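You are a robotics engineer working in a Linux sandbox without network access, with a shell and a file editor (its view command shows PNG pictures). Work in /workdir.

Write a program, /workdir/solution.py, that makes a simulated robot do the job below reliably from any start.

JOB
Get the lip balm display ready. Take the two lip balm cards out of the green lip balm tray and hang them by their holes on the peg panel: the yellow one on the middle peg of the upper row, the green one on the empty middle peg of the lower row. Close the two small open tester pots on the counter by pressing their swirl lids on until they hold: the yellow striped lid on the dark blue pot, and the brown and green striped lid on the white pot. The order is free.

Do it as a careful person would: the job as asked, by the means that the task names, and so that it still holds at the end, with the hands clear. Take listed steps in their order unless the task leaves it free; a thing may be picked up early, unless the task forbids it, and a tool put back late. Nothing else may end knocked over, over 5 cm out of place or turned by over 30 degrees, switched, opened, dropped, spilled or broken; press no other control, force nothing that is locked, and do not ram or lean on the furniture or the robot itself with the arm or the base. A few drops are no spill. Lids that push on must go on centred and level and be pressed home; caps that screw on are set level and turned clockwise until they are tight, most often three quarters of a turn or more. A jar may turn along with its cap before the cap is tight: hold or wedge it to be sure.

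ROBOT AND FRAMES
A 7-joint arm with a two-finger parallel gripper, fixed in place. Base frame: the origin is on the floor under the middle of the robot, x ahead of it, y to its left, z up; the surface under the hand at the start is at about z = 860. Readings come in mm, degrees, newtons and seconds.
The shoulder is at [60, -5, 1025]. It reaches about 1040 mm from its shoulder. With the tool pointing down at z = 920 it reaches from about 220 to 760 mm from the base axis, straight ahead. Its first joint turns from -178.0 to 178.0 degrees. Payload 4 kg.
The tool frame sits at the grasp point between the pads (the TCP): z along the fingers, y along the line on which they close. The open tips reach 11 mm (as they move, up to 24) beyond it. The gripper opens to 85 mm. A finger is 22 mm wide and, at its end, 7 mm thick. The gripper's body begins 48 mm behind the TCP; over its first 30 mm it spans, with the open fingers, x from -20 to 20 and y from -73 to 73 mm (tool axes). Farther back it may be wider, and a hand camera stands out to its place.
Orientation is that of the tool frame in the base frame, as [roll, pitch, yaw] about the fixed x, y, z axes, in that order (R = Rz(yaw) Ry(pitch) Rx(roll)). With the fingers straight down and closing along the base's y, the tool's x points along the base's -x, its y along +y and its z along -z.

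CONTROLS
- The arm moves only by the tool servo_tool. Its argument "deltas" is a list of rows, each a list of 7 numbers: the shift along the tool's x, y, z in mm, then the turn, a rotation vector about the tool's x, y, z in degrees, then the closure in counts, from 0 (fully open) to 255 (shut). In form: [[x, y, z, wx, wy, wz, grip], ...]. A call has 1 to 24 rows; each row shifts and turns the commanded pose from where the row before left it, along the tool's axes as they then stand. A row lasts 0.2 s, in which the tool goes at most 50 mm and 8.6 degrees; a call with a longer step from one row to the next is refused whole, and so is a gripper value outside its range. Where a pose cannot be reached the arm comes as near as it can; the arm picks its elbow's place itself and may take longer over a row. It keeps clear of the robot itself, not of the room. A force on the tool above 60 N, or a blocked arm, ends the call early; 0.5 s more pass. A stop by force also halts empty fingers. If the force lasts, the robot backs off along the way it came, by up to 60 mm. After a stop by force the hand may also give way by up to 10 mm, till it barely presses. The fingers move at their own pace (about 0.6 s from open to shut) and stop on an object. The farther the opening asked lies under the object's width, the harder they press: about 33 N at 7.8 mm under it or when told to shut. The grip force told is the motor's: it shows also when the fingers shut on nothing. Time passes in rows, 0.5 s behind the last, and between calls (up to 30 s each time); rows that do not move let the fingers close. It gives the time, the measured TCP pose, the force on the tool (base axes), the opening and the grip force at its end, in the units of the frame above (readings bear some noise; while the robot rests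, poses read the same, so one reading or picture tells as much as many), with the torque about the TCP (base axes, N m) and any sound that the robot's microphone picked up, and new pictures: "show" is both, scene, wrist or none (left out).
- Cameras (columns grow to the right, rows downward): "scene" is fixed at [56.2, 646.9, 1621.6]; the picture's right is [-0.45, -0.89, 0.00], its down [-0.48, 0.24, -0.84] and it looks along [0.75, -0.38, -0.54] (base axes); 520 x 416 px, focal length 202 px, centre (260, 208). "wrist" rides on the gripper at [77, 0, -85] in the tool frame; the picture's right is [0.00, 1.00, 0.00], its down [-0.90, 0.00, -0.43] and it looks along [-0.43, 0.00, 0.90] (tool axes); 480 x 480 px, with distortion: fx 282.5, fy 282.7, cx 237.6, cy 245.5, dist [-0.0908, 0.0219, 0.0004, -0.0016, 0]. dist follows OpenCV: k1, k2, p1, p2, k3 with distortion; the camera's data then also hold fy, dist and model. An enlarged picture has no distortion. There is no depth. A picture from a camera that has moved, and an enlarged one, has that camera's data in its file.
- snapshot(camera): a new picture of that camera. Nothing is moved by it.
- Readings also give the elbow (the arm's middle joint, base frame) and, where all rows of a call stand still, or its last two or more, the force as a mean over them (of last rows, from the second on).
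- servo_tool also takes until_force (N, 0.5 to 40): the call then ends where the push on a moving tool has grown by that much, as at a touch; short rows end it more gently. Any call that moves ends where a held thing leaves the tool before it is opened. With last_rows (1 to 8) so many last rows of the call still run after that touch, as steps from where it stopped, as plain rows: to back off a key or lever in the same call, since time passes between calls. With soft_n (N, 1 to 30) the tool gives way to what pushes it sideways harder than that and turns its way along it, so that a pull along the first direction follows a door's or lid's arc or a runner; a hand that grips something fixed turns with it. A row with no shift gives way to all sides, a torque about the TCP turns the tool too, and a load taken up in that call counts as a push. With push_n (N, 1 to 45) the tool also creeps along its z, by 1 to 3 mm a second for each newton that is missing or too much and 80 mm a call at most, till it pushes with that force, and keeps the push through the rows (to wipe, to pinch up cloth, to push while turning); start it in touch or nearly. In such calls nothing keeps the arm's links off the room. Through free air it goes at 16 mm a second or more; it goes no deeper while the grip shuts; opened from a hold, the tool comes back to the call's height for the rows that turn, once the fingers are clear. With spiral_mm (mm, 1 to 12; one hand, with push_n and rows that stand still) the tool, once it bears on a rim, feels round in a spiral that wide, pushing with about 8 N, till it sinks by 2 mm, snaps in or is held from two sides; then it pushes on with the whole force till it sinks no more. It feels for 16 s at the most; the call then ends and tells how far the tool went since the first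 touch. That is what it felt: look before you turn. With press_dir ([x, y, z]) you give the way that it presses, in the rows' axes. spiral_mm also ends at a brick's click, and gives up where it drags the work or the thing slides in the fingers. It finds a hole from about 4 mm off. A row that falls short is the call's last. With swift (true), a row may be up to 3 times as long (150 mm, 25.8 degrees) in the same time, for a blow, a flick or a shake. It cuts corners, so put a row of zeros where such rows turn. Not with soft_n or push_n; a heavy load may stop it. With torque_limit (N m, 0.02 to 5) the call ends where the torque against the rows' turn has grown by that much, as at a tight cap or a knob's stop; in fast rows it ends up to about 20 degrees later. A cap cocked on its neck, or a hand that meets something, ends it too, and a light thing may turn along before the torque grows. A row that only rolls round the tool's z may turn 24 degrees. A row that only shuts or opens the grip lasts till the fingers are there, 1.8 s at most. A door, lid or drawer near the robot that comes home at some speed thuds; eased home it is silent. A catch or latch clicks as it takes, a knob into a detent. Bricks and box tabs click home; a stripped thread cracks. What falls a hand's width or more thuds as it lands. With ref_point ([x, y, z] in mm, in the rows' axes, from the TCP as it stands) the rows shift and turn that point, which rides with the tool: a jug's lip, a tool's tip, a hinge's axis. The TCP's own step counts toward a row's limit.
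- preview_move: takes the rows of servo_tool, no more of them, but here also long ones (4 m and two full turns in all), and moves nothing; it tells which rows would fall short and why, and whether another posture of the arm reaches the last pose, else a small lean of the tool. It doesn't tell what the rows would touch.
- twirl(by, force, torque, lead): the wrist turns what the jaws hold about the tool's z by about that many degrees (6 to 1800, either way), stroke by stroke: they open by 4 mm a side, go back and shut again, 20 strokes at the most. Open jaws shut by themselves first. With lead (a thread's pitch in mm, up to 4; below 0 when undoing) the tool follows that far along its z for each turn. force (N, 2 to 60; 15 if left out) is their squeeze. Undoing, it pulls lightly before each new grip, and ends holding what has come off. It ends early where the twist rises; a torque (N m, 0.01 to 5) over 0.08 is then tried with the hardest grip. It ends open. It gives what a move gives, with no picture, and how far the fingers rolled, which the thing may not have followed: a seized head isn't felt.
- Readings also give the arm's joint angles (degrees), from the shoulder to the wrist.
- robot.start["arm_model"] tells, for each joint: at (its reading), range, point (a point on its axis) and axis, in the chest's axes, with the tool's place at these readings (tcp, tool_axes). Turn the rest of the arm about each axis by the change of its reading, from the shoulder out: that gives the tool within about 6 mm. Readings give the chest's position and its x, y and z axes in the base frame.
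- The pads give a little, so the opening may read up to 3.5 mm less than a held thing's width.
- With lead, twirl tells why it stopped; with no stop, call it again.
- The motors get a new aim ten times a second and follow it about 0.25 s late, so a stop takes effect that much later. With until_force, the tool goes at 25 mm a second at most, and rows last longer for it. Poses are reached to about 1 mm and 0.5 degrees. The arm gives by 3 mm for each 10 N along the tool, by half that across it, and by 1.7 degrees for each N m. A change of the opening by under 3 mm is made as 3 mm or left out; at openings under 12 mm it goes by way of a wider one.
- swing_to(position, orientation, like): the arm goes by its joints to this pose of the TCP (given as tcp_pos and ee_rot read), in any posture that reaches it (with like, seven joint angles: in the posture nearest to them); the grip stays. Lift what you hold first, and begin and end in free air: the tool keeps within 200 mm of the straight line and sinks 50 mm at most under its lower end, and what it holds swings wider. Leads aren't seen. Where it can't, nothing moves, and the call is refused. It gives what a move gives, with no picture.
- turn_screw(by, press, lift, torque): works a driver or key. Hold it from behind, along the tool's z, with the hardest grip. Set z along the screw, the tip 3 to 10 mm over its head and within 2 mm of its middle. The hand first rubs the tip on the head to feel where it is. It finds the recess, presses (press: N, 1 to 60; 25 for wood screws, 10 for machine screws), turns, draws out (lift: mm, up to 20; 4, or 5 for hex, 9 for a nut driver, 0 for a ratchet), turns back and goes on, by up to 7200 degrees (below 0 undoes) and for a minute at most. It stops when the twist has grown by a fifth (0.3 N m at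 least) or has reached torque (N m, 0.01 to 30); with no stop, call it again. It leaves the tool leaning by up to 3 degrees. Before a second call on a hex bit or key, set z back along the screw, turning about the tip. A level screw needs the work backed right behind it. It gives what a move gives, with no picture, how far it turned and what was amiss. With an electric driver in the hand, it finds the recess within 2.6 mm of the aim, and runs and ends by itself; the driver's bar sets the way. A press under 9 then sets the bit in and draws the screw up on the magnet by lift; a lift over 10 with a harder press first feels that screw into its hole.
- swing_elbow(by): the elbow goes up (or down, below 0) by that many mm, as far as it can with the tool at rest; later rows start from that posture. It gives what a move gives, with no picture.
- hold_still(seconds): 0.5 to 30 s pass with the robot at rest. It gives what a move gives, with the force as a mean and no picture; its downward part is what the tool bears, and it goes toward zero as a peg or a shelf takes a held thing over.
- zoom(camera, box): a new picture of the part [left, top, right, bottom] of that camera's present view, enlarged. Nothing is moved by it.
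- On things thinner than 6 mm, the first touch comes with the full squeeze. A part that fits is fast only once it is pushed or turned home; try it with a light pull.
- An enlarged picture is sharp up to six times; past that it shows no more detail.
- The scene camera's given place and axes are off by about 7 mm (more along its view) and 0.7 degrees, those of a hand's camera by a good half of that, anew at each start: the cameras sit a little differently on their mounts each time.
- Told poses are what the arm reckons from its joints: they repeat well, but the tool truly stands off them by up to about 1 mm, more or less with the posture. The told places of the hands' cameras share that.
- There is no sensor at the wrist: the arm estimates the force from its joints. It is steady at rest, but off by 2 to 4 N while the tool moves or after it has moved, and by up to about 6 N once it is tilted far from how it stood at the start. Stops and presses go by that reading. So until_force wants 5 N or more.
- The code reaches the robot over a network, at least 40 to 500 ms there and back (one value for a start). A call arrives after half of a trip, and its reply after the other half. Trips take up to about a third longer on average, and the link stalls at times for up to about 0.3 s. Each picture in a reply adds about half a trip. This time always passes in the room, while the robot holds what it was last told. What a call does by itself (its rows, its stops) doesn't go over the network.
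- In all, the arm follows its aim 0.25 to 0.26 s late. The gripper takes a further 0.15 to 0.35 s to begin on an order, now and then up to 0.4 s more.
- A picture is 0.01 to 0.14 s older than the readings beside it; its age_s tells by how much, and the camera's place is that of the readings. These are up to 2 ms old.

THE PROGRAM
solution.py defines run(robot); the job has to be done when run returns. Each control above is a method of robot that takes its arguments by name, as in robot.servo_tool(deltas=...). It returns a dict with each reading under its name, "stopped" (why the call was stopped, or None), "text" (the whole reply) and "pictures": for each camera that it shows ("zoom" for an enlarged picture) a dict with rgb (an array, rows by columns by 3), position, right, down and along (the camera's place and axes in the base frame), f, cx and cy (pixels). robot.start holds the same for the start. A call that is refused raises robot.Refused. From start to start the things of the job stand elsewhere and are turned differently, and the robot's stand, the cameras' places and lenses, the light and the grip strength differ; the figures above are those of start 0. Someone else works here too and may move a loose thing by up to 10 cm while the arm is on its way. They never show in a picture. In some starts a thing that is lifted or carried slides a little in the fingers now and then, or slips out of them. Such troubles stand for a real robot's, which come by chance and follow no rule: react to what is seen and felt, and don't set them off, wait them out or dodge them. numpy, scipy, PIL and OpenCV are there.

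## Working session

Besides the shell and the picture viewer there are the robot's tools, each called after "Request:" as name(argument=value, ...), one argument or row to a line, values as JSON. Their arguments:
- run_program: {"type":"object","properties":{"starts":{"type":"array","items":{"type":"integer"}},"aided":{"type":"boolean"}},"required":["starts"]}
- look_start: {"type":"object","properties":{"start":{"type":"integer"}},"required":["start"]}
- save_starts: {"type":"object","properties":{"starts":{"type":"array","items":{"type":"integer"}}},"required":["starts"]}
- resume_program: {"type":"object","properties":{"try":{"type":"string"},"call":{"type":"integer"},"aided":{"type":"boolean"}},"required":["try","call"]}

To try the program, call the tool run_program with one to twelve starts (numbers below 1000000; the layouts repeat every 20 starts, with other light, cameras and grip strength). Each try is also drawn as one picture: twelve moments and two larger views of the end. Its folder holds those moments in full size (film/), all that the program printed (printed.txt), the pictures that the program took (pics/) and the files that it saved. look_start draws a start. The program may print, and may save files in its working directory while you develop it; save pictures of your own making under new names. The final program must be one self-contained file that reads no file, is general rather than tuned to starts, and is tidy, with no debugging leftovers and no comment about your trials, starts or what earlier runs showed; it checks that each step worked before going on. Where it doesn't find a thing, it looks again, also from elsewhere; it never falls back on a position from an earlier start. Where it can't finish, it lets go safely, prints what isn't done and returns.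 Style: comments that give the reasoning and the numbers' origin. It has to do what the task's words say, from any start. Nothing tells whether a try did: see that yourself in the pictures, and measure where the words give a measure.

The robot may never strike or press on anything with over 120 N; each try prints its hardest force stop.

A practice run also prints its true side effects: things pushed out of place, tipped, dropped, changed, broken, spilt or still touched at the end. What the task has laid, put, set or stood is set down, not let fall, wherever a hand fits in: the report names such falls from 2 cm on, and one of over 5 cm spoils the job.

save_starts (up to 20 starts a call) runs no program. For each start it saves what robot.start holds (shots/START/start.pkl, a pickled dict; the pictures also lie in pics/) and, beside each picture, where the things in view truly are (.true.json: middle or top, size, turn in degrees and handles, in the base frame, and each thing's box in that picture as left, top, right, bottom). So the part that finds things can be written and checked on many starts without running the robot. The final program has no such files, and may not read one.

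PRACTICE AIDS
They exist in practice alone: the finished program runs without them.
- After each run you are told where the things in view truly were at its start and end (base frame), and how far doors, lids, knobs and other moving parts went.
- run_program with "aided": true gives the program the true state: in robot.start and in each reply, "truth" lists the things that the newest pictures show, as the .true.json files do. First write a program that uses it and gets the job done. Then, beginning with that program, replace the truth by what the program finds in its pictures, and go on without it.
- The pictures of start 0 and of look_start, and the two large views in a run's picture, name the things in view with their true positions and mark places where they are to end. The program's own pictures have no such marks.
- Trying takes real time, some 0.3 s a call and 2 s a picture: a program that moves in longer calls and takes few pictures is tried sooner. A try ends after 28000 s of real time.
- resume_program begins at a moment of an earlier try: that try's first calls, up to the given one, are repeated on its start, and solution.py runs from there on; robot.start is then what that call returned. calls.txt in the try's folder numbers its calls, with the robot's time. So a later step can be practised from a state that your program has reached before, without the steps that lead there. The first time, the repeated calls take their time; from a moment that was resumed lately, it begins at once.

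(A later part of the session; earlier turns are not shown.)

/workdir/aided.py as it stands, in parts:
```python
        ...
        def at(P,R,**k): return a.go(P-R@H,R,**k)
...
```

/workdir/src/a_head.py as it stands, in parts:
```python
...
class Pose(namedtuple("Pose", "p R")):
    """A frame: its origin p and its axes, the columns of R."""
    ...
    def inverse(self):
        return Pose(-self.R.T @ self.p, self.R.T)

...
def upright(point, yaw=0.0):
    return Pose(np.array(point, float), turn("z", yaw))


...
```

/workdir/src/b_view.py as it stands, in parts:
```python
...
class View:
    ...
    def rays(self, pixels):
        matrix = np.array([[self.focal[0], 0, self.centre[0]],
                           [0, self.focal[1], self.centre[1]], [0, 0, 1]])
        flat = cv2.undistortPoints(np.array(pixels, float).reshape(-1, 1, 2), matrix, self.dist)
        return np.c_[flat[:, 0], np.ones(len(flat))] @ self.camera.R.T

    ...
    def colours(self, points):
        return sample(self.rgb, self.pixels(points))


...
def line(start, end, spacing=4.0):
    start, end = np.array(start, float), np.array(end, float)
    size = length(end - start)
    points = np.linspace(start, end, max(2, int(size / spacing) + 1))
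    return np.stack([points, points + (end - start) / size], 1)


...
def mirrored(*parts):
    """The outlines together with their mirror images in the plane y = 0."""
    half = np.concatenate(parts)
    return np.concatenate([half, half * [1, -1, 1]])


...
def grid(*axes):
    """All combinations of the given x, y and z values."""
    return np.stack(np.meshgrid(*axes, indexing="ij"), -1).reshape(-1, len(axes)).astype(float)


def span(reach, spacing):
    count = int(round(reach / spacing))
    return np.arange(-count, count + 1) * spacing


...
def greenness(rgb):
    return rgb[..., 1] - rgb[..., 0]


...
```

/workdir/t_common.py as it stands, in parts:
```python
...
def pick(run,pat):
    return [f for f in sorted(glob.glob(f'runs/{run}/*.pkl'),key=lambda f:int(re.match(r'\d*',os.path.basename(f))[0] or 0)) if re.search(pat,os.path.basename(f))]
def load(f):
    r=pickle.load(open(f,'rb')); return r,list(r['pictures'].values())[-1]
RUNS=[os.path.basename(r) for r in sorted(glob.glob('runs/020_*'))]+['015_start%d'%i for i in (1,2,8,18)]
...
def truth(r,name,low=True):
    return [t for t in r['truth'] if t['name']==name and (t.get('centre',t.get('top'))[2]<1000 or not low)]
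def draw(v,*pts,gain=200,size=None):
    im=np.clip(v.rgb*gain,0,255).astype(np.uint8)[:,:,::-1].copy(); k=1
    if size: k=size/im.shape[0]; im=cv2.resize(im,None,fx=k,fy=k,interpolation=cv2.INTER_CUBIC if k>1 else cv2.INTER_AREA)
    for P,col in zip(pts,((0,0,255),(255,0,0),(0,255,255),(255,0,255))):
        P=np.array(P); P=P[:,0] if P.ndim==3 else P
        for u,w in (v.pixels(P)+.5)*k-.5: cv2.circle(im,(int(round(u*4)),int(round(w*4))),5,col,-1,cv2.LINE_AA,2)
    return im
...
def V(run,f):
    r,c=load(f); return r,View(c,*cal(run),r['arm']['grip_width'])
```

```bash
cd /workdir && cat kin.py lib0.py aided.py
```

```text
import numpy as np
from scipy.spatial.transform import Rotation as Rot
from scipy.optimize import least_squares
class Kin:
    def __init__(s,start):
        m=start['arm_model']; s.q0=np.array(m['at']); s.lim=np.array(m['range'])
        C=np.array(start['chest axes']).T; c=np.array(start['chest position'])
        s.pt=np.array(m['point'])@C.T+c; s.ax=np.array(m['axis'])@C.T
        s.ax/=np.linalg.norm(s.ax,axis=1)[:,None]
        s.tcp=C@np.array(m['tcp'])+c; s.R0=Rot.from_matrix(C@np.array(m['tool_axes']).T).as_matrix()
    def fk(s,q):
        R=np.eye(3);t=np.zeros(3);P=[];Ax=[]
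        Rs=Rot.from_rotvec(s.ax*np.radians(np.array(q)-s.q0)[:,None]).as_matrix()
        for i in range(7):
            P.append(R@s.pt[i]+t);Ax.append(R@s.ax[i])
            t=t+R@(s.pt[i]-Rs[i]@s.pt[i]);R=R@Rs[i]
        return R@s.tcp+t,R@s.R0,np.array(P),np.array(Ax)
    def ik(s,p,R,seed,w=0.02,margin=3):
        seed=np.clip(np.array(seed,float),s.lim[:,0]+margin+.1,s.lim[:,1]-margin-.1)
        def f(q):
            a,B,_,_=s.fk(q)
            return np.r_[a-p,5*Rot.from_matrix(B@R.T).as_rotvec(degrees=True),w*(q-seed)*np.array([1,.3,2,.3,1,.3,.3])]
        r=least_squares(f,seed,bounds=(s.lim[:,0]+margin,s.lim[:,1]-margin))
        return r.x,np.linalg.norm(r.fun[:6])
import numpy as np, cv2, pickle
from scipy.spatial.transform import Rotation as Rot
def pose(r):
    return np.array(r['tcp_pos'],float), Rot.from_euler('xyz',r['ee_rot'],degrees=True).as_matrix()
def Rz(a): return Rot.from_euler('z',a,degrees=True).as_matrix()
def Ry(a): return Rot.from_euler('y',a,degrees=True).as_matrix()
def Rx(a): return Rot.from_euler('x',a,degrees=True).as_matrix()
DOWN=np.diag([-1.,1,-1])
class A:
    def __init__(s,robot):
        s.robot=robot; s.r=robot.start; s.g=0; s.n=0
    def rows(s,p1,R1,step=45,ang=8,g=None):
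        p0,R0=pose(s.r)
        w=Rot.from_matrix(R0.T@R1).as_rotvec(degrees=True)
        d=np.array(p1,float)-p0
        n=int(max(1,np.ceil(np.linalg.norm(d)/step),np.ceil(np.linalg.norm(w)/ang)))
        out=[];R=R0
        for i in range(n):
            out.append([*(R.T@d/n),*(w/n),s.g]); R=R@Rot.from_rotvec(w/n,degrees=True).as_matrix()
        return [[float(v) for v in r] for r in out]
    def go(s,p1,R1,step=45,ang=8,g=None,show=None,**kw):
        if g is not None: s.g=g
        rows=s.rows(p1,R1,step,ang)
        while rows:
            k=dict(kw)
            if show and len(rows)<=24: k['show']=show
            s.r=s.robot.servo_tool(deltas=rows[:24],**k); rows=rows[24:]
            if s.r['stopped']: break
        s.log('go',p1)
        return s.r
    def log(s,*a):
        r=s.r
        print(*a,'->',r['tcp_pos'],r['ee_rot'],'F',r['ft_force'],'M',r['moment'],'w',r['grip_width'],r['gripper_force'],'q',r['joint angles'],'t',r['time_s'],r['stopped'])
    def grip(s,g):
        s.g=g; s.r=s.robot.servo_tool(deltas=[[0,0,0,0,0,0,g]]); s.log('grip',g); return s.r
    def swing(s,p,R,like=None):
        kw={} if like is None else {'like':[float(v) for v in like]}
        s.r=s.robot.swing_to(position=[float(v) for v in p],orientation=[float(v) for v in Rot.from_matrix(R).as_euler('xyz',degrees=True)],**kw); s.log('swing',p); return s.r
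    def save(s,r,name):
        pickle.dump(r,open(name+'.pkl','wb'))
    def snap(s,name,cam='wrist'):
        r=s.robot.snapshot(camera=cam); s.save(r,name); return r
    def zoom(s,name,box,cam='wrist'):
        r=s.robot.zoom(camera=cam,box=[int(v) for v in box]); s.save(r,name); return r
AW=np.diag([1.,-1,-1])
def project(c,P):
    P=np.atleast_2d(np.array(P,float))-c['position']
    x=P@c['right'];y=P@c['down'];z=P@c['along']
    x=x/z;y=y/z
    if 'dist' in c:
        k1,k2,p1,p2,k3=c['dist'];r2=x*x+y*y;g=1+k1*r2+k2*r2*r2+k3*r2**3
        x,y=x*g+2*p1*x*y+p2*(r2+2*x*x),y*g+p1*(r2+2*y*y)+2*p2*x*y
    return np.c_[c['cx']+c['f']*x,c['cy']+c.get('fy',c['f'])*y]
def look_pose(target,dist,R):
    along=R@np.array([-0.4315,0,0.9021]); cam=np.array(target,float)-dist*along
    return cam-R@np.array([77,0,-85.])
def zoom_at(a,name,P,half,cam=None):
    c=cam or a.r['pictures']['wrist']; u,v=project(c,P)[0]
    u=np.clip(u,half,480-half);v=np.clip(v,half,480-half)
    return a.zoom(name,[u-half,v-half,u+half,v+half])
def like(p): 
    b=np.degrees(np.arctan2(p[1],p[0]-60)); return [b,20,0,95,0,50,-b]
import warnings; warnings.simplefilter('ignore')
def hub(b,r,z,pitch):
    return np.array([60,0,0])+Rz(b)@[r,0,z], Rz(b)@Ry(-pitch)@AW
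def swing_ik(a,K,p,R,fwd):
    b=np.degrees(np.arctan2(p[1],p[0]-60))
    q,e=K.ik(np.array(p,float),R,[b,10,0,110,0,-45 if fwd else 70,0]); print('ik',q.round(1),round(e,2))
    return a.swing(p,R,q)
def tr(r,name):
    return [(t['centre'],t['yaw'],t['tilt']) for t in r['truth'] if t['name']==name]
def scene_zoom(a,name,P,half=43):
    u,v=project(a.robot.start['pictures']['scene'],P)[0]
    return a.zoom(name,[u-half,v-half*.8,u+half,v+half*.8],'scene')
def extra(r):
    print('   ',[l for l in r['text'].split('\n') if l.split(':')[0] not in ('time_s','tcp_pos','ee_rot','ft_force','moment','grip_width','gripper_force','joint angles','elbow','chest position','chest axes') and not l.startswith('joints allow')], [k for k in r if k not in ('stopped','text','time_s','tcp_pos','ee_rot','ft_force','moment','grip_width','gripper_force','joint angles','elbow','chest position','chest axes','pictures','truth','mean force',"joints allow a turn about the tool's z of")])
class B(A):
    def __init__(s,robot):
        A.__init__(s,robot); s.p,s.R=pose(s.r)
    def log(s,*a):
        r=s.r
        print(*[np.round(x,1) if isinstance(x,np.ndarray) else x for x in a],'->',r['tcp_pos'],r['ee_rot'],'F',r['ft_force'],'w',r['grip_width'],'t',r['time_s'],(r['stopped'] or '')[:90],('HEARD '+r['heard']) if 'heard' in r else '')
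    def rows(s,p1,R1,step=45,ang=8,g=None):
        p0,R0=s.p,s.R
        w=Rot.from_matrix(R0.T@R1).as_rotvec(degrees=True)
        d=np.array(p1,float)-p0
        n=int(max(1,np.ceil(np.linalg.norm(d)/step),np.ceil(np.linalg.norm(w)/ang)))
        out=[];R=R0
        for i in range(n):
            out.append([*(R.T@d/n),*(w/n),s.g]); R=R@Rot.from_rotvec(w/n,degrees=True).as_matrix()
        return [[float(v) for v in r] for r in out]
    def go(s,p1,R1,**k):
        p1=np.array(p1,float); p0=s.p
        A.go(s,p1,R1,**k)
        if s.r['stopped']:
            d=(p1-p0)/np.linalg.norm(p1-p0); s.p=p0+d*((pose(s.r)[0]-p0)@d); s.R=R1
        else: s.p,s.R=p1,R1
        return s.r
    def swing(s,p,R,like=None):
        A.swing(s,p,R,like); s.p,s.R=np.array(p,float),R
    def settle(s,p,R,n=6,tol=0.25):
        for i in range(n):
            q,Q=pose(s.r); e=p-q
            if np.linalg.norm(e)<tol: break
            s.go(s.p+e,s.R)

def swing_ik(a,K,p,R,fwd):
    b=np.degrees(np.arctan2(p[1],p[0]-60))
    q,e=K.ik(np.array(p,float),R,[b,10,0,110,0,-45 if fwd else 70,0]); print('ik',q.round(1),round(e,2))
    q0=np.array(a.r['joint angles'])
    if (q0[5]<0)!=fwd and abs(q0[4])<20:
        pm,Rm,_,_=K.fk((q0+q)/2); a.swing(pm,Rm,(q0+q)/2)
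    return a.swing(p,R,q)
def swing_ik(a,K,p,R,fwd):
    b=np.degrees(np.arctan2(p[1],p[0]-60))
    q0=np.array(a.r['joint angles'])
    if fwd or (q0[5]<0):
        a.go(p,R,step=25,ang=6); print('POSTURE',a.r['joint angles']); return
    q,e=K.ik(np.array(p,float),R,[b,10,0,110,0,-45 if fwd else 70,0]); print('ik',q.round(1),round(e,2))
    try: a.swing(p,R,q)
    except a.robot.Refused as x: print('REFUSED',x); a.go(p,R)
    print('posture',a.r['joint angles'])
def bearing(p): return np.degrees(np.arctan2(p[1],p[0]-60))
def run(robot):
    a=B(robot);K=Kin(robot.start);a.g=0
    T={};out=open('log.txt','w',buffering=1)
    import sys; sys.stdout=out
    def see(r):
        for t in r.get('truth',[]):
            c=t.get('centre',t.get('top'))
            if t['name'].endswith('lip balm') and c[2]>1100 and not a.hold: continue
            if t['name'].endswith('lip balm') and a.hold and np.linalg.norm(np.array(c)-pose(a.r)[0])>80 and c[2]>1100: continue
            T[t['name']]=(np.array(c),t.get('yaw',0)+90,t.get('tilt',0))
        return r
    a.hold=None;n=[0]
    def keep(r,name):
        n[0]+=1; r=dict(r); r['arm']={k:a.r[k] for k in ('tcp_pos','ee_rot','grip_width','joint angles')}; a.save(r,'%02d_%s'%(n[0],name)); see(r)
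        if a.hold and a.hold in T:
            p,R=pose(a.r); c,y,t=T[a.hold]; print('INHAND',name,a.r['time_s'],(R.T@(c-p)).round(1),y,t,a.r['grip_width'],a.r['gripper_force'])
        return r
    def snap(name): return keep(robot.snapshot(camera='wrist'),name)
    W=robot.start['pictures']['wrist']
    def cam():
        p,R=pose(a.r);p0,R0=pose(robot.start);Q=R@R0.T
        return dict(W,position=p+Q@(W['position']-p0),right=Q@W['right'],down=Q@W['down'],along=Q@W['along'])
    def zoom(name,P,half):
        u,v=project(cam(),P)[0];u=np.clip(u,half,480-half);v=np.clip(v,half,480-half)
        return keep(robot.zoom(camera='wrist',box=[int(u-half),int(v-half),int(u-half)+2*half,int(v-half)+2*half]),name)
    def ok(p,R,fwd=False): return K.ik(np.array(p,float),R,[bearing(p),10,0,110,0,-45 if fwd else 70,0])[1]<.3
    def tight():
        while 1.5<a.r['gripper_force']<12 and a.g<165: a.grip(a.g+9); print('TIGHT',a.g,a.r['gripper_force'],a.r.get('heard'))
    see(robot.start)
    for b in (-35,10,55):
        swing_ik(a,K,*hub(b,385,1220,22),False); snap('survey')
    print(T)
    yaw=T['upper middle peg'][1]; F=Rz(yaw); pb=bearing(T['upper middle peg'][0])
    b=bearing(T['mint lip balm'][0])
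    swing_ik(a,K,*hub(b,400,1150,0),False)
    swing_ik(a,K,*hub(b,560,1380,105),True); snap('panel0')
    up=T['upper middle peg'][0]-F@[69.5,0,-7.4]; lo=up-[0,0,180]
    a.go(up+F@[-200,0,10],F@Ry(-105)@AW); snap('panel1'); keep(robot.zoom(camera='wrist',box=[100,170,380,450]),'fingers')
    R=F@Ry(-90)@AW
    for nm,tip in (('up',up),('lo',lo)):
        for k,y in enumerate((-35,35)):
            a.go(tip+F@[-55,y,-40],R); zoom('tip'+nm,tip,40)
    swing_ik(a,K,*hub(pb,560,1250,90),True)
    ax=F@np.array([np.cos(np.radians(35)),0,-np.sin(np.radians(35))])
    for name,tip in (('lemon lip balm',up),('mint lip balm',lo)):
      for attempt in range(2):
        swing_ik(a,K,*hub(pb,400,1100,0),False)
        c,y,_=T[name]; R=Rz(y)@Ry(-25)@AW
        swing_ik(a,K,look_pose([c[0],c[1],864],260,R),R,False); a.grip(85); snap('cardlook')
        for i in range(4):
            c,y,_=T[name]; R=Rz(y)@AW; G=np.array([c[0],c[1],0])+R@[-35,0,0]
            a.go(G+[0,0,950],R); snap('cardhover')
            if np.linalg.norm(T[name][0]-c)>2: print('MOVED',name,c,T[name]); continue
            a.go(G+[0,0,887],R,step=15,until_force=8); snap('cardpre')
            if np.linalg.norm(T[name][0]-c)<2: break
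            print('MOVED',name,c,T[name]); a.go(G+[0,0,950],R); snap('cardhover')
        a.grip(130); tight(); a.hold=name; snap('cardgrip')
        a.go(G+[0,0,960],R,step=20); tight(); snap('cardlift')
        if a.r['gripper_force']>1.5: a.go(G+R@[-40,0,0]+[0,0,1020],R@Ry(5)); tight()
        swing_ik(a,K,*hub(pb,400,1100,0),False); tight(); snap('cardhub')
        if a.r['gripper_force']<1.5: a.hold=None; print('LOST',T[name]); swing_ik(a,K,*hub(pb,560,1250,90),True) if a.r['joint angles'][5]<0 else 0; swing_ik(a,K,*hub(pb,400,1100,0),False);swing_ik(a,K,*hub(b,385,1220,22),False); snap('lost'); print('LOST',T[name]); continue
        swing_ik(a,K,*hub(pb,560,1250,90),True)
        tight(); H=np.array([83.5,0,23.5]); R=F@Ry(-90+8)@AW
        def at(P,R,**k): return a.go(P-R@H,R,**k)
        at(tip-F@[25,0,25],R,step=25); tight(); snap('cardfront'); zoom('tipheld',tip,40)
        if a.r['gripper_force']<1.5: a.hold=None; print('LOST',T[name]); swing_ik(a,K,*hub(pb,560,1250,90),True) if a.r['joint angles'][5]<0 else 0; swing_ik(a,K,*hub(pb,400,1100,0),False);swing_ik(a,K,*hub(b,385,1220,22),False); snap('lost'); print('LOST',T[name]); continue
        at(tip-8*ax,R,step=10); snap('cardnear')
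        at(tip+13*ax,R,step=3)
        at(tip+F@[50,0,-7.9],F@Ry(-90)@AW,step=6,ang=2); snap('cardon')
        a.grip(60); a.hold=None
        a.go(a.p-F@[110,0,0],a.R,step=20); r=snap('cardhung'); print('HUNG',name,tr(r,name),tip)
        swing_ik(a,K,*hub(pb,560,1250,90),True); break
    swing_ik(a,K,*hub(pb,400,1100,0),False)
    for lid,pot in (('lemon swirl lid','lemon lip balm tester'),('mint swirl lid','mint lip balm tester')):
      for attempt in range(2):
        tilt=next(t for t in (0,6,12,18) if all(ok([*T[x][0][:2],886],Rz(bearing(T[x][0]))@Ry(t)@AW) for x in (lid,pot)))
        def ori(x): return Rz(yaw if np.hypot(T[x][0][0]-60,T[x][0][1])>280 else bearing(T[x][0]))@Ry(tilt)@AW
        a.grip(100)
        for x in (pot,lid):
            c=T[x][0];R=ori(x)
            swing_ik(a,K,np.array([c[0],c[1],990])-R@[10,0,0],R,False); snap('look_'+x.replace(' ',''));zoom('lookz_'+x.replace(' ',''),T[x][0],40)
        for i in range(4):
            c=T[lid][0];R=ori(lid);G=np.array([c[0],c[1],862.7])-R@[0,0,23.5]
            a.go(G+[0,0,45],R); zoom('lidhover',c,50)
            if np.linalg.norm(T[lid][0]-c)>2: print('MOVED',lid,c,T[lid]); continue
            a.go(G,R,step=10,until_force=8); zoom('lidpre',c,50);snap('x')
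            if np.linalg.norm(T[lid][0]-c)<2: break
            print('MOVED',lid,c,T[lid]); a.go(G+[0,0,100],R); snap('x')
        a.grip(255);a.hold=lid; zoom('lidgrip',c,50)
        a.go(G+[0,0,70],R,step=15);print('SAID',a.r['stopped'],a.r.get('heard')); zoom('lidlift',c+[0,0,70],50)
        for i in range(4):
            c=T[pot][0];R=ori(pot);G=np.array([c[0],c[1],862.7])-R@[0,0,23.5]
            if i==0: swing_ik(a,K,G+[0,0,70],R,False)
            a.go(G+[0,0,45],R,step=15); zoom('pothover',c+[0,0,20],70)
            if np.linalg.norm(T[pot][0]-c)<2: break
            print('MOVED',pot,c,T[pot])
        if a.r['grip_width']<20: a.hold=None; print('LOST'); a.go(G+[0,0,150],R); snap('lost'); continue
        a.go(G+[0,0,17],R,step=5); zoom('potnear',c+[0,0,12],50)
        heard=None
        for d in [(0,0)]+[(1.2*np.cos(t),1.2*np.sin(t)) for t in np.arange(6)*np.pi/3]+[(2.2*np.cos(t),2.2*np.sin(t)) for t in np.arange(12)*np.pi/6]:
            a.go(G+[*d,17],R); a.go(G+[*d,6],R,step=1.5,until_force=5); h=pose(a.r)[0]-G; print('TAP',np.round(d,1),h.round(1))
            if h[2]<11.8: break
            a.go(a.p+[0,0,4],R)
        for i in range(10):
            a.go(a.p-[0,0,3],R,step=1.5); heard=a.r.get('heard')
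            if heard or a.r['ft_force'][2]>44: break
        print('PRESS',heard,a.r['ft_force'],pose(a.r)[0]-G)
        a.go(G+[0,0,10],R,step=5); zoom('potpressed',c+[0,0,12],50)
        a.go(G+[0,0,18],R,step=5); zoom('potpull',c+[0,0,20],50)
        a.go(G+[0,0,9.5],R,step=3); a.grip(100); a.hold=None; a.go(G+[0,0,100],R); zoom('done',c+[0,0,12],50); print('CLOSED',T[lid],T[pot]); break
    out.close(); sys.stdout=sys.__stdout__
```

View /workdir/start0/pics/000_scene.png

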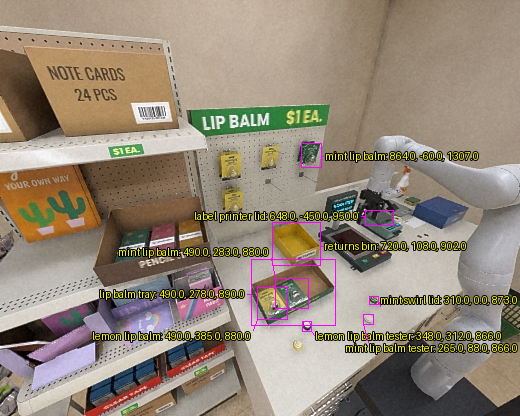

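```bash
cd /workdir && cat mont.py; ls runs/020_start20 | head -100; cat > t6.py <<'E'
exec(open('t_common.py').read())
ims=[]
for run in ['020_start20','015_start2','020_start31']:
    for f in pick(run,'survey')[:3]+pick(run,'panel0'):
        r,v=V(run,f); ims.append(draw(v))
cv2.imwrite('v/a.png',np.vstack([np.hstack(ims[i:i+4]) for i in range(0,12,4)]))
E
python t6.py
```

```text
import sys,cv2,numpy as np
def mont(files,out,cols,size=None):
    ims=[cv2.imread(f) if isinstance(f,str) else f for f in files]
    if size: ims=[cv2.resize(i,size,interpolation=cv2.INTER_AREA) for i in ims]
    h=max(i.shape[0] for i in ims);w=max(i.shape[1] for i in ims)
    rows=(len(ims)+cols-1)//cols
    M=np.zeros((rows*h,cols*w,3),np.uint8)
    for k,i in enumerate(ims):
        M[k//cols*h:k//cols*h+i.shape[0],k%cols*w:k%cols*w+i.shape[1]]=i
    cv2.imwrite(out,M)
if __name__=='__main__':
    mont(sys.argv[3:],sys.argv[1],int(sys.argv[2]))
01_survey.pkl
02_survey.pkl
03_survey.pkl
04_panel0.pkl
05_panel1.pkl
06_fingers.pkl
07_tipup.pkl
08_tipup.pkl
09_tiplo.pkl
10_tiplo.pkl
11_cardlook.pkl
12_cardhover.pkl
13_cardpre.pkl
14_cardgrip.pkl
15_cardlift.pkl
16_cardhub.pkl
17_cardfront.pkl
18_tipheld.pkl
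19_cardnear.pkl
20_cardon.pkl
21_cardhung.pkl
22_cardlook.pkl
23_cardhover.pkl
24_cardpre.pkl
25_cardgrip.pkl
26_cardlift.pkl
27_cardhub.pkl
28_cardfront.pkl
29_tipheld.pkl
30_cardnear.pkl
31_cardon.pkl
32_cardhung.pkl
33_look_lemonlipbalmtester.pkl
34_lookz_lemonlipbalmtester.pkl
35_look_lemonswirllid.pkl
36_lookz_lemonswirllid.pkl
37_lidhover.pkl
38_lidpre.pkl
39_x.pkl
40_lidgrip.pkl
41_lidlift.pkl
42_pothover.pkl
43_potnear.pkl
44_potpressed.pkl
45_potpull.pkl
46_done.pkl
47_look_mintlipbalmtester.pkl
48_lookz_mintlipbalmtester.pkl
49_look_mintswirllid.pkl
50_lookz_mintswirllid.pkl
51_lidhover.pkl
52_lidpre.pkl
53_x.pkl
54_lidgrip.pkl
55_lidlift.pkl
56_pothover.pkl
57_potnear.pkl
58_potpressed.pkl
59_potpull.pkl
60_done.pkl
calls.txt
film
film.png
log.txt
pics
printed.txt
solution.py
```

View /workdir/v/a.png

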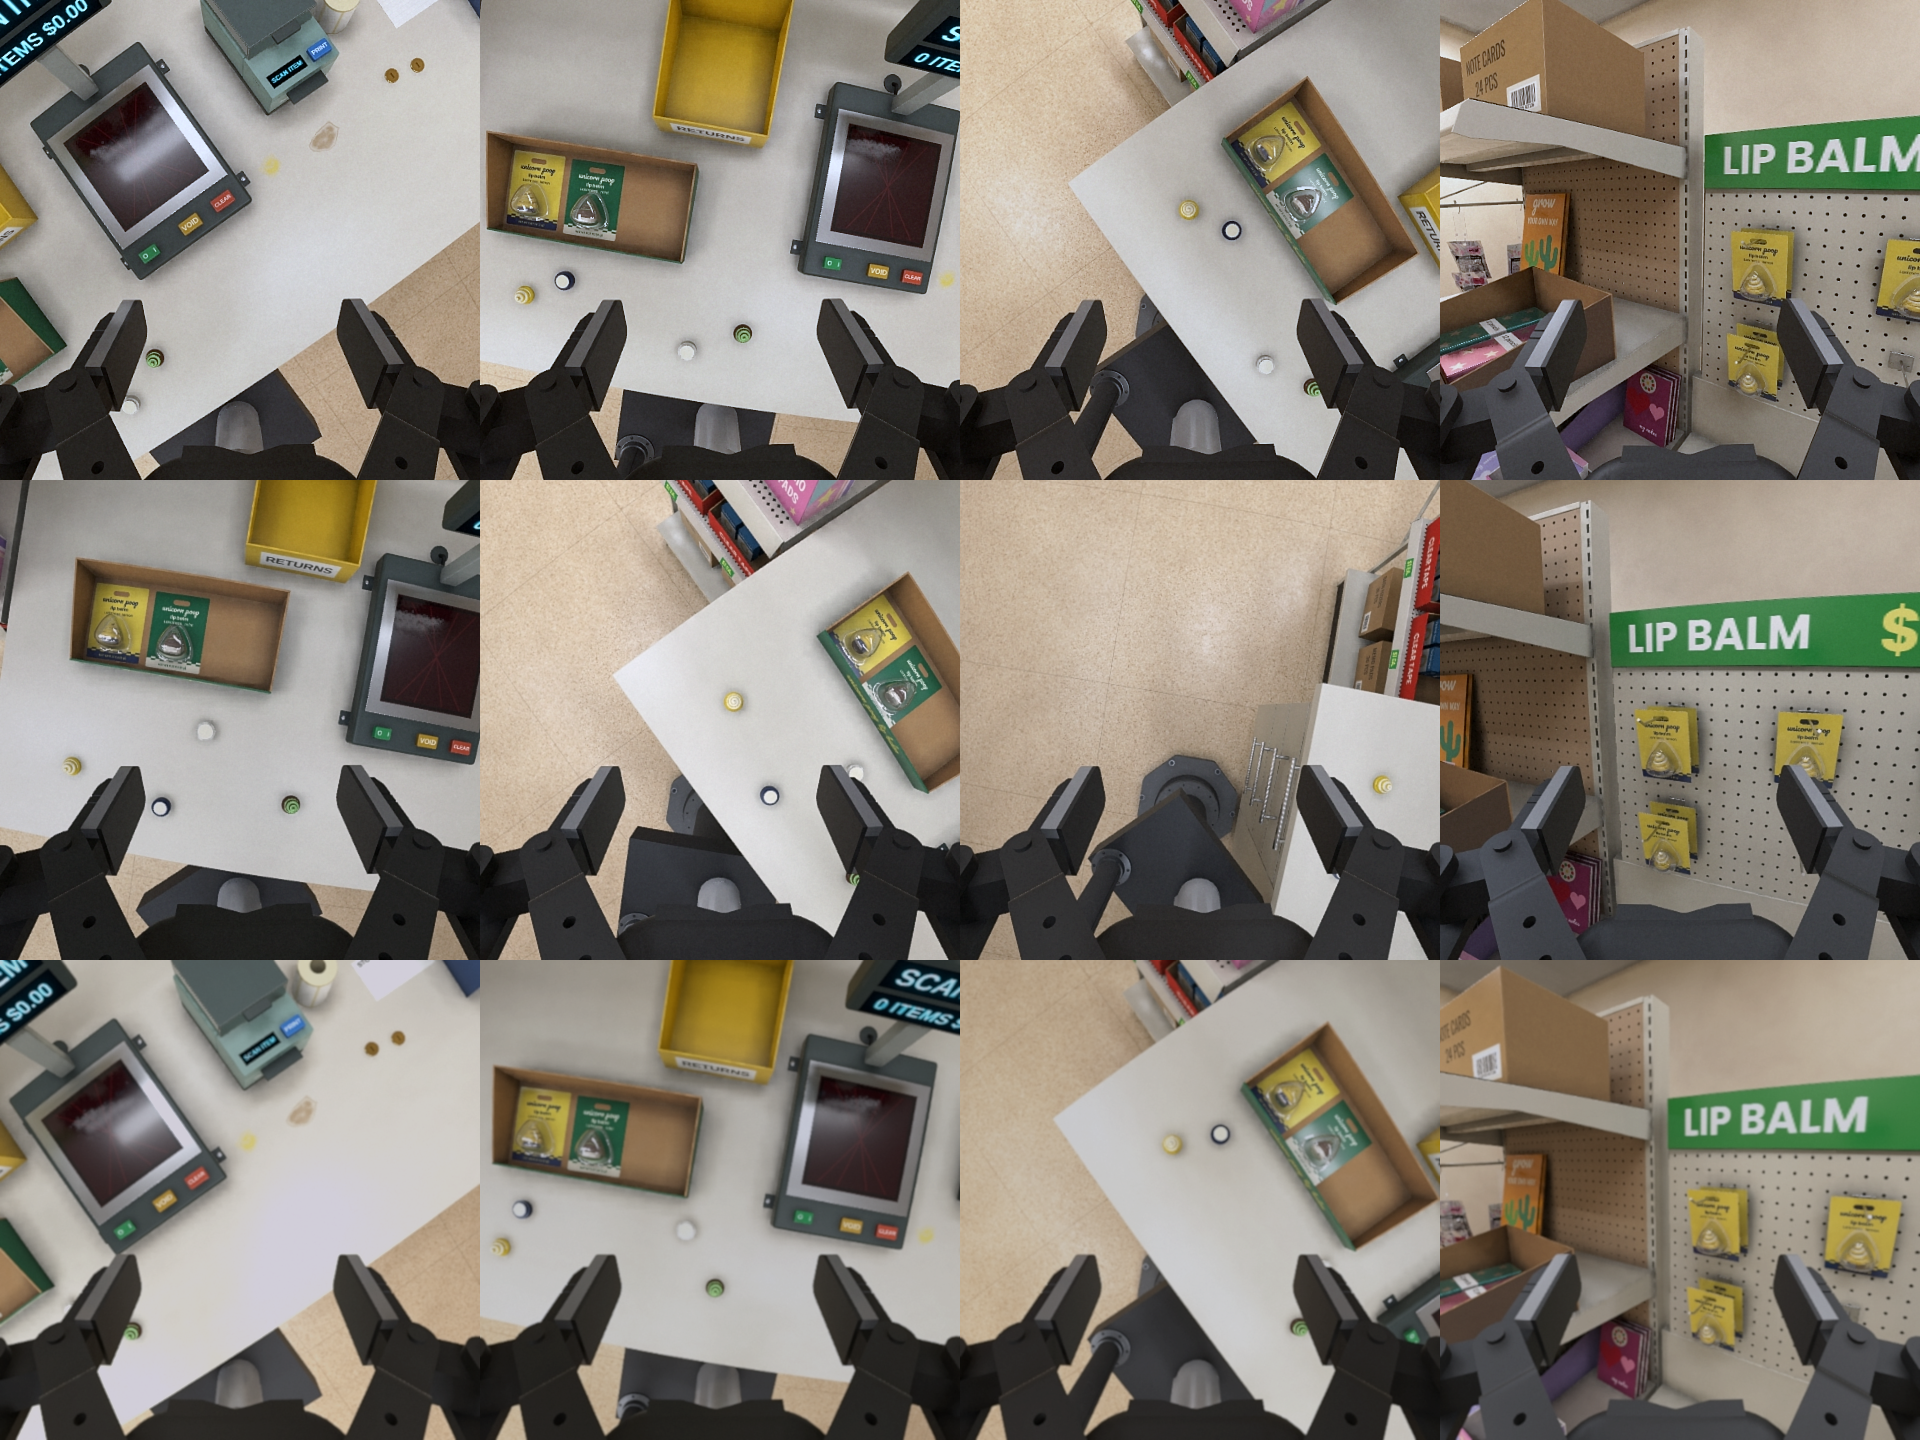

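```bash
cd /workdir && cat > t6.py <<'E'
exec(open('t_common.py').read())
ims=[]
for run in ['020_start20','015_start2']:
    for f in pick(run,'panel1')+pick(run,'tipup')[:1]+pick(run,'tiplo')[:1]:
        r,v=V(run,f); ims.append(draw(v,size=600))
        if 'panel1' in f: print([(t['name'],t.get('centre',t.get('top')),t.get('size'),t.get('yaw')) for t in r['truth']])
cv2.imwrite('v/a.png',np.vstack([np.hstack(ims[i:i+3]) for i in range(0,6,3)]))
E
python t6.py
```

```text
[('lemon lip balm', [490.0, 385.0, 880.0], [90.0, 125.0, 33.0], -89.0), ('upper middle peg', [868.0, 160.0, 1360.0], [6.0, 136.0], -90.0), ('mint lip balm', [490.0, 283.0, 880.0], [90.0, 125.0, 33.0], -89.0), ('lower middle peg', [845.0, 160.0, 1180.0], [6.0, 90.0], -90.0), ('lemon lip balm tester', [348.0, 312.0, 866.0], [32.0, 32.0, 13.0], -24.0), ('mint lip balm tester', [265.0, 88.0, 866.0], [32.0, 32.0, 13.0], -31.0), ('lemon lip balm', [910.0, 160.0, 1307.0], [90.0, 125.0, 33.0], -90.0), ('lemon lip balm', [864.0, 380.0, 1307.0], [90.0, 125.0, 33.0], -90.0), ('mint lip balm', [864.0, -60.0, 1307.0], [90.0, 125.0, 33.0], -90.0), ('lemon lip balm', [910.0, 380.0, 1307.0], [90.0, 125.0, 33.0], -90.0), ('mint lip balm', [910.0, -60.0, 1307.0], [90.0, 125.0, 33.0], -90.0), ('lemon lip balm', [864.0, 380.0, 1127.0], [90.0, 125.0, 33.0], -90.0)]
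[('lemon lip balm', [635.0, -158.0, 880.0], [90.0, 125.0, 33.0], -134.0), ('upper middle peg', [727.0, -501.0, 1360.0], [6.0, 136.0], -135.0), ('mint lip balm', [563.0, -231.0, 880.0], [90.0, 125.0, 33.0], -134.0), ('lower middle peg', [711.0, -484.0, 1180.0], [6.0, 90.0], -135.0), ('lemon lip balm tester', [343.0, -37.0, 866.0], [32.0, 32.0, 13.0], -135.0), ('mint lip balm tester', [404.0, -175.0, 866.0], [32.0, 32.0, 13.0], 22.0), ('lemon lip balm', [757.0, -530.0, 1307.0], [90.0, 125.0, 33.0], -135.0), ('mint lip balm', [569.0, -653.0, 1307.0], [90.0, 125.0, 33.0], -135.0), ('lemon lip balm', [880.0, -342.0, 1307.0], [90.0, 125.0, 33.0], -135.0), ('mint lip balm', [601.0, -686.0, 1307.0], [90.0, 125.0, 33.0], -135.0), ('lemon lip balm', [912.0, -375.0, 1307.0], [90.0, 125.0, 33.0], -135.0), ('lemon lip balm', [880.0, -342.0, 1127.0], [90.0, 125.0, 33.0], -135.0)]
```

View /workdir/v/a.png

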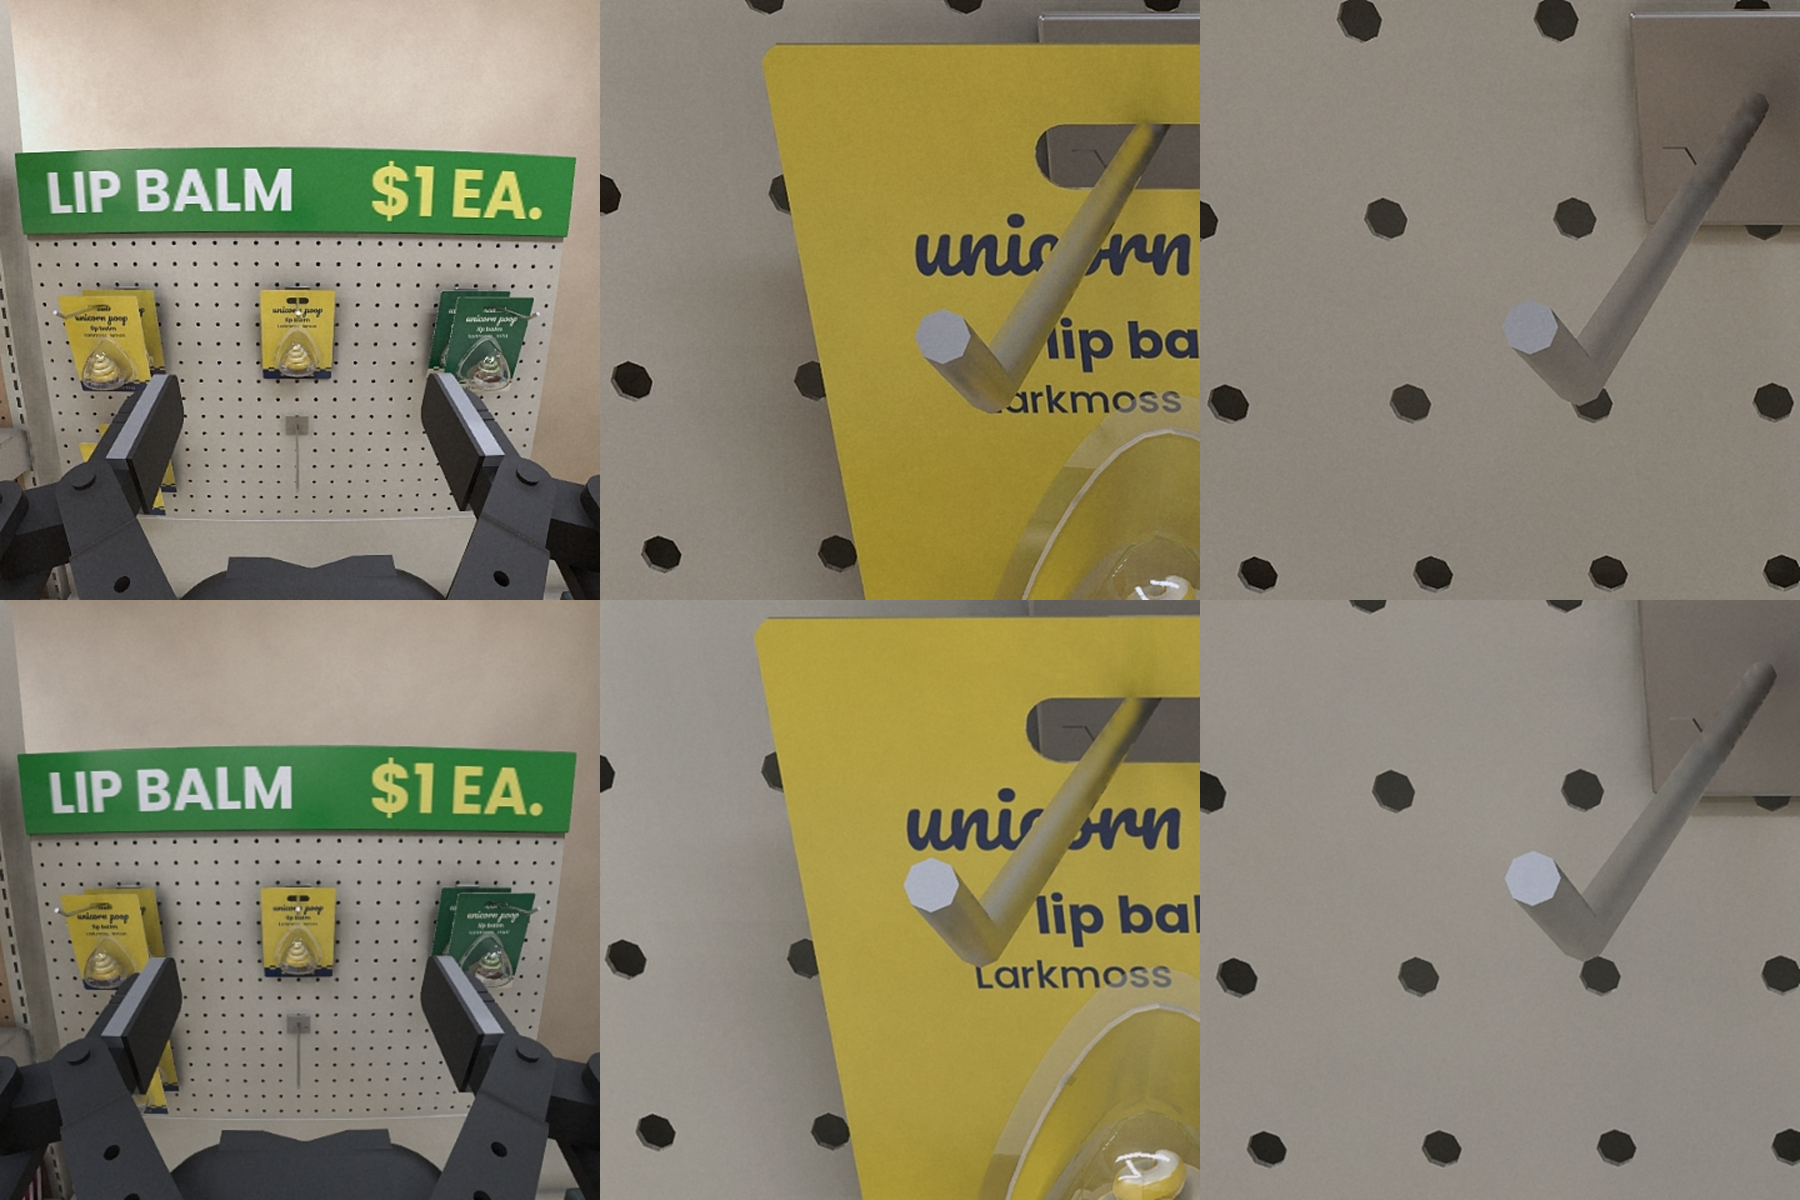

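```bash
cd /workdir && cat > t7.py <<'E'
exec(open('t_common.py').read())
from scipy.optimize import minimize
def panel(run):
    r,v=V(run,pick(run,'panel1')[0]); t=truth(r,'upper middle peg',False)[0]
    P=upright(t.get('centre',t.get('top')),t['yaw']+90); return Pose(P.at([-69.5,0,7.4]),P.R)
def hdr(a):
    x,zb,zt,w=a
    return mirrored(line([x,5,zb],[x,w-3,zb],10),line([x,5,zt],[x,w-3,zt],10),line([x,w,zb+3],[x,w,zt-3],3))
for run in RUNS[:8]:
    P=panel(run); vs=[V(run,f)[1] for f in pick(run,'panel[01]')]
    # corners from the green mask in the front view, at guessed depths
    v=vs[1]; m=(greenness(v.rgb)>0.15).astype(np.uint8); n,l,st,_=cv2.connectedComponentsWithStats(m); k=1+np.argmax(st[1:,4]); 
    pts=[]
    for v in vs:
        m=(greenness(v.rgb)>0.15).astype(np.uint8); n,l,st,_=cv2.connectedComponentsWithStats(m); k=1+np.argmax(st[1:,4])
        c=max(cv2.findContours((l==k).astype(np.uint8),cv2.RETR_EXTERNAL,cv2.CHAIN_APPROX_NONE)[0],key=len)[:,0]
        c=c[(c[:,0]>3)&(c[:,0]<476)]
        pts.append((P.inverse().at(v.camera.p),v.rays(c)@P.R))
    def res(a):
        x,zb,zt,w,y0=a;o=[]
        for c,d in pts:
            q=c+d*((x-c[0])/d[:,0])[:,None]
            o.append(np.maximum(np.abs(q[:,1]-y0)-w,np.abs(q[:,2]-(zb+zt)/2)-(zt-zb)/2))
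        return np.concatenate(o)
    s=least_squares(res,[125,70,150,300,0],loss='soft_l1'); print(run,P.p,s.x,np.std(s.fun))
E
python t7.py
```

```text
020_start20 [ 798.5  160.  1367.4] [123.83  77.83 171.5  339.12   6.78] 10.054925656954762
020_start24 [ 798.5  110.  1367.4] [125.32  72.78 166.63 339.3    5.55] 0.8161045025975373
020_start25 [ 798.5  210.  1367.4] [152.2   74.81 174.42 358.95  -2.71] 0.8888716430078153
020_start27 [ 798.5  160.  1367.4] [ 70.09  71.79 153.67 296.11   4.37] 6.277980804617578
020_start29 [ 798.5  160.  1367.4] [126.71  76.92 170.98 341.06  -0.59] 10.95483454855789
020_start3 [ 848.5  160.  1367.4] [-298.92   62.7   155.3   164.93   -4.  ] 6.119667048338446
020_start30 [ 798.5  160.  1367.4] [138.29  77.45 174.62 349.91   4.21] 0.7931173718356973
020_start31 [ 798.5  210.  1367.4] [136.3   74.59 170.67 347.17  -1.03] 0.6589419181618167
```

```bash
cd /workdir && python - <<'E'
import json,glob,numpy as np
for s in range(20):
    fs=glob.glob(f'shots/{s}/pics/*.true.json'); T={}
    for f in fs:
        d=json.load(open(f)); d=d if isinstance(d,list) else d.get('things',d)
        for t in d:
            c=t.get('centre',t.get('top'))
            if c and (c[2]<1000 or 'peg' in t['name']): T[t['name']]=[int(c[0]),int(c[1])]+([int(t['yaw']+90)] if t['name'] in('lip balm tray','lemon lip balm','mint lip balm') else [])
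    print(s,*[T.get(k) for k in ('upper middle peg','lip balm tray','lemon lip balm','mint lip balm','returns bin','lemon swirl lid','lemon lip balm tester','mint swirl lid','mint lip balm tester')])
E
```

```text
0 [868, 160] [490, 278, 0] [490, 385, 1] [490, 283, 1] [720, 108] None [348, 312] [310, 0] [265, 88]
1 [868, 160] [435, 230, 0] [435, 337, 1] [435, 235, 1] [665, 60] None [301, 195] [310, 0] [259, 38]
2 [727, -501] [559, -234, -45] [635, -158, -44] [563, -231, -44] None [488, 49] [343, -37] [219, -219] [404, -175]
3 [918, 160] [648, 230, 0] [648, 337, 1] [648, 235, 1] None None [304, 339] [360, 0] [333, 162]
4 [868, 110] [563, 180, 0] [563, 287, 1] [563, 185, 1] [793, 10] None [401, 203] [310, -50] [350, 135]
5 [868, 210] [543, 280, 0] [543, 387, 1] [543, 285, 1] None None [326, 279] [310, 50] [191, 231]
6 [918, 160] [504, 230, 0] [504, 337, 1] [504, 235, 1] None None [239, 363] [360, 0] [395, 139]
7 [868, 160] [573, 230, 0] [573, 337, 1] [573, 235, 1] [803, 60] None [335, 327] [310, 0] [335, 117]
8 [762, -465] [566, -127, -45] [641, -52, -44] [569, -124, -44] None [523, 85] [485, -31] [255, -184] [404, -120]
9 [868, 160] [428, 230, 0] [428, 337, 1] [428, 235, 1] [658, 60] None [195, 351] [310, 0] [313, 115]
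10 [868, 160] [434, 230, 0] [434, 337, 1] [434, 235, 1] [664, 60] None [216, 285] [310, 0] [220, 167]
11 [868, 210] [527, 280, 0] [527, 387, 1] [527, 285, 1] None None [383, 398] [310, 50] [399, 114]
12 [727, -501] [473, -148, -45] [549, -72, -44] [477, -144, -44] None [488, 49] [320, -3] [219, -219] [294, -71]
13 [868, 110] [578, 180, 0] [578, 287, 1] [578, 185, 1] [808, 10] None [200, 211] [310, -50] [216, 9]
14 [918, 160] [660, 230, 0] [660, 337, 1] [660, 235, 1] None None [301, 263] [360, 0] [379, 111]
15 [868, 160] [430, 230, 0] [430, 337, 1] [430, 235, 1] [660, 60] None [288, 225] [310, 0] [313, 83]
16 [918, 160] [567, 230, 0] [567, 337, 1] [567, 235, 1] [797, 60] None [434, 253] [360, 0] [395, 64]
17 [918, 110] [540, 213, 0] [540, 320, 1] [540, 218, 1] [770, 43] None [284, 219] [360, -50] [360, 30]
18 [918, 210] None [649, 387, 1] [649, 285, 1] None None [466, 361] [360, 50] [426, 95]
19 [868, 110] [534, 180, 0] [534, 287, 1] [534, 185, 1] [764, 10] None [381, 270] [310, -50] [308, 124]
```

```bash
cd /workdir && cat > t7.py <<'E'
exec(open('t_common.py').read())
def panel(run):
    r,v=V(run,pick(run,'panel1')[0]); t=truth(r,'upper middle peg',False)[0]
    P=upright(t.get('centre',t.get('top')),t['yaw']+90); return Pose(P.at([-69.5,0,7.4]),P.R)
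A=[]
for run in RUNS[:10]:
    P=panel(run); vs=[V(run,f)[1] for f in pick(run,'panel[01]')]
    pts=[]
    for v in vs:
        m=(greenness(v.rgb)>0.12).astype(np.uint8); n,l,st,_=cv2.connectedComponentsWithStats(m); k=1+np.argmax(st[1:,4])
        c=max(cv2.findContours((l==k).astype(np.uint8),cv2.RETR_EXTERNAL,cv2.CHAIN_APPROX_NONE)[0],key=len)[:,0]
        c=c[(c[:,0]>3)&(c[:,0]<476)]
        pts.append((P.inverse().at(v.camera.p),v.rays(c)@P.R))
    def res(a):
        x,zb,zt,w,y0=a;o=[]
        for c,d in pts:
            q=c+d*((x-c[0])/d[:,0])[:,None]
            o.append(np.maximum(np.abs(q[:,1]-y0)-w,np.abs(q[:,2]-(zb+zt)/2)-(zt-zb)/2)/(x-c[0])*400)
        return np.concatenate(o)
    s=least_squares(res,[125,75,170,340,0],loss='cauchy'); print(run,P.p,s.x,np.std(s.fun)); A.append(s.x)
print(np.median(A,0))
# card faces
ims=[]
for run,pat,nm,k in (('020_start20','cardhover','lemon lip balm',0),('020_start20','cardhover','mint lip balm',-1),('020_start31','cardlook','lemon lip balm',0),('020_start31','cardlook','mint lip balm',-1)):
    r,v=V(run,pick(run,pat)[k]); t=truth(r,nm)[0]; P=upright([*t['centre'][:2],864],t['yaw']+90)
    g=grid(-span(80,.4),-span(60,.4),[0]).reshape(401,301,3); c=v.colours(P.at(g))
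    f=(yellowness if k==0 else greenness)(c)
    ims.append(np.vstack([np.clip(c[...,::-1]*200,0,255),np.clip(f[...,None]*[500,500,500],0,255)]).astype(np.uint8))
cv2.imwrite('v/a.png',np.hstack(ims))
E
python t7.py
```

```text
020_start20 [ 798.5  160.  1367.4] [131.78  77.41 173.85 345.35   6.46] 8.576881725569375
020_start24 [ 798.5  110.  1367.4] [133.4   72.52 168.81 345.93   5.53] 0.8222376897107779
020_start25 [ 798.5  210.  1367.4] [152.96  74.38 174.97 360.    -2.72] 0.7573194952566191
020_start27 [ 798.5  160.  1367.4] [140.03  72.37 170.12 350.43   3.86] 6.381267401218228
020_start29 [ 798.5  160.  1367.4] [144.24  77.   176.38 354.95  -1.23] 9.645418220476913
020_start3 [ 848.5  160.  1367.4] [131.34  72.53 168.63 343.96  -6.7 ] 4.618553847109535
020_start30 [ 798.5  160.  1367.4] [136.86  76.87 174.69 349.14   4.28] 0.6894576374240385
020_start31 [ 798.5  210.  1367.4] [135.81  74.05 170.96 347.21  -1.16] 0.45204979495407455
020_start32 [ 677.86 -451.86 1367.4 ] [139.27  76.04 174.7  351.24   1.75] 0.7934036166388879
020_start6 [ 848.5  160.  1367.4] [135.4   77.51 174.81 348.12  -1.23] 0.6746799653883316
[136.33  75.21 174.27 348.63   0.3 ]
```

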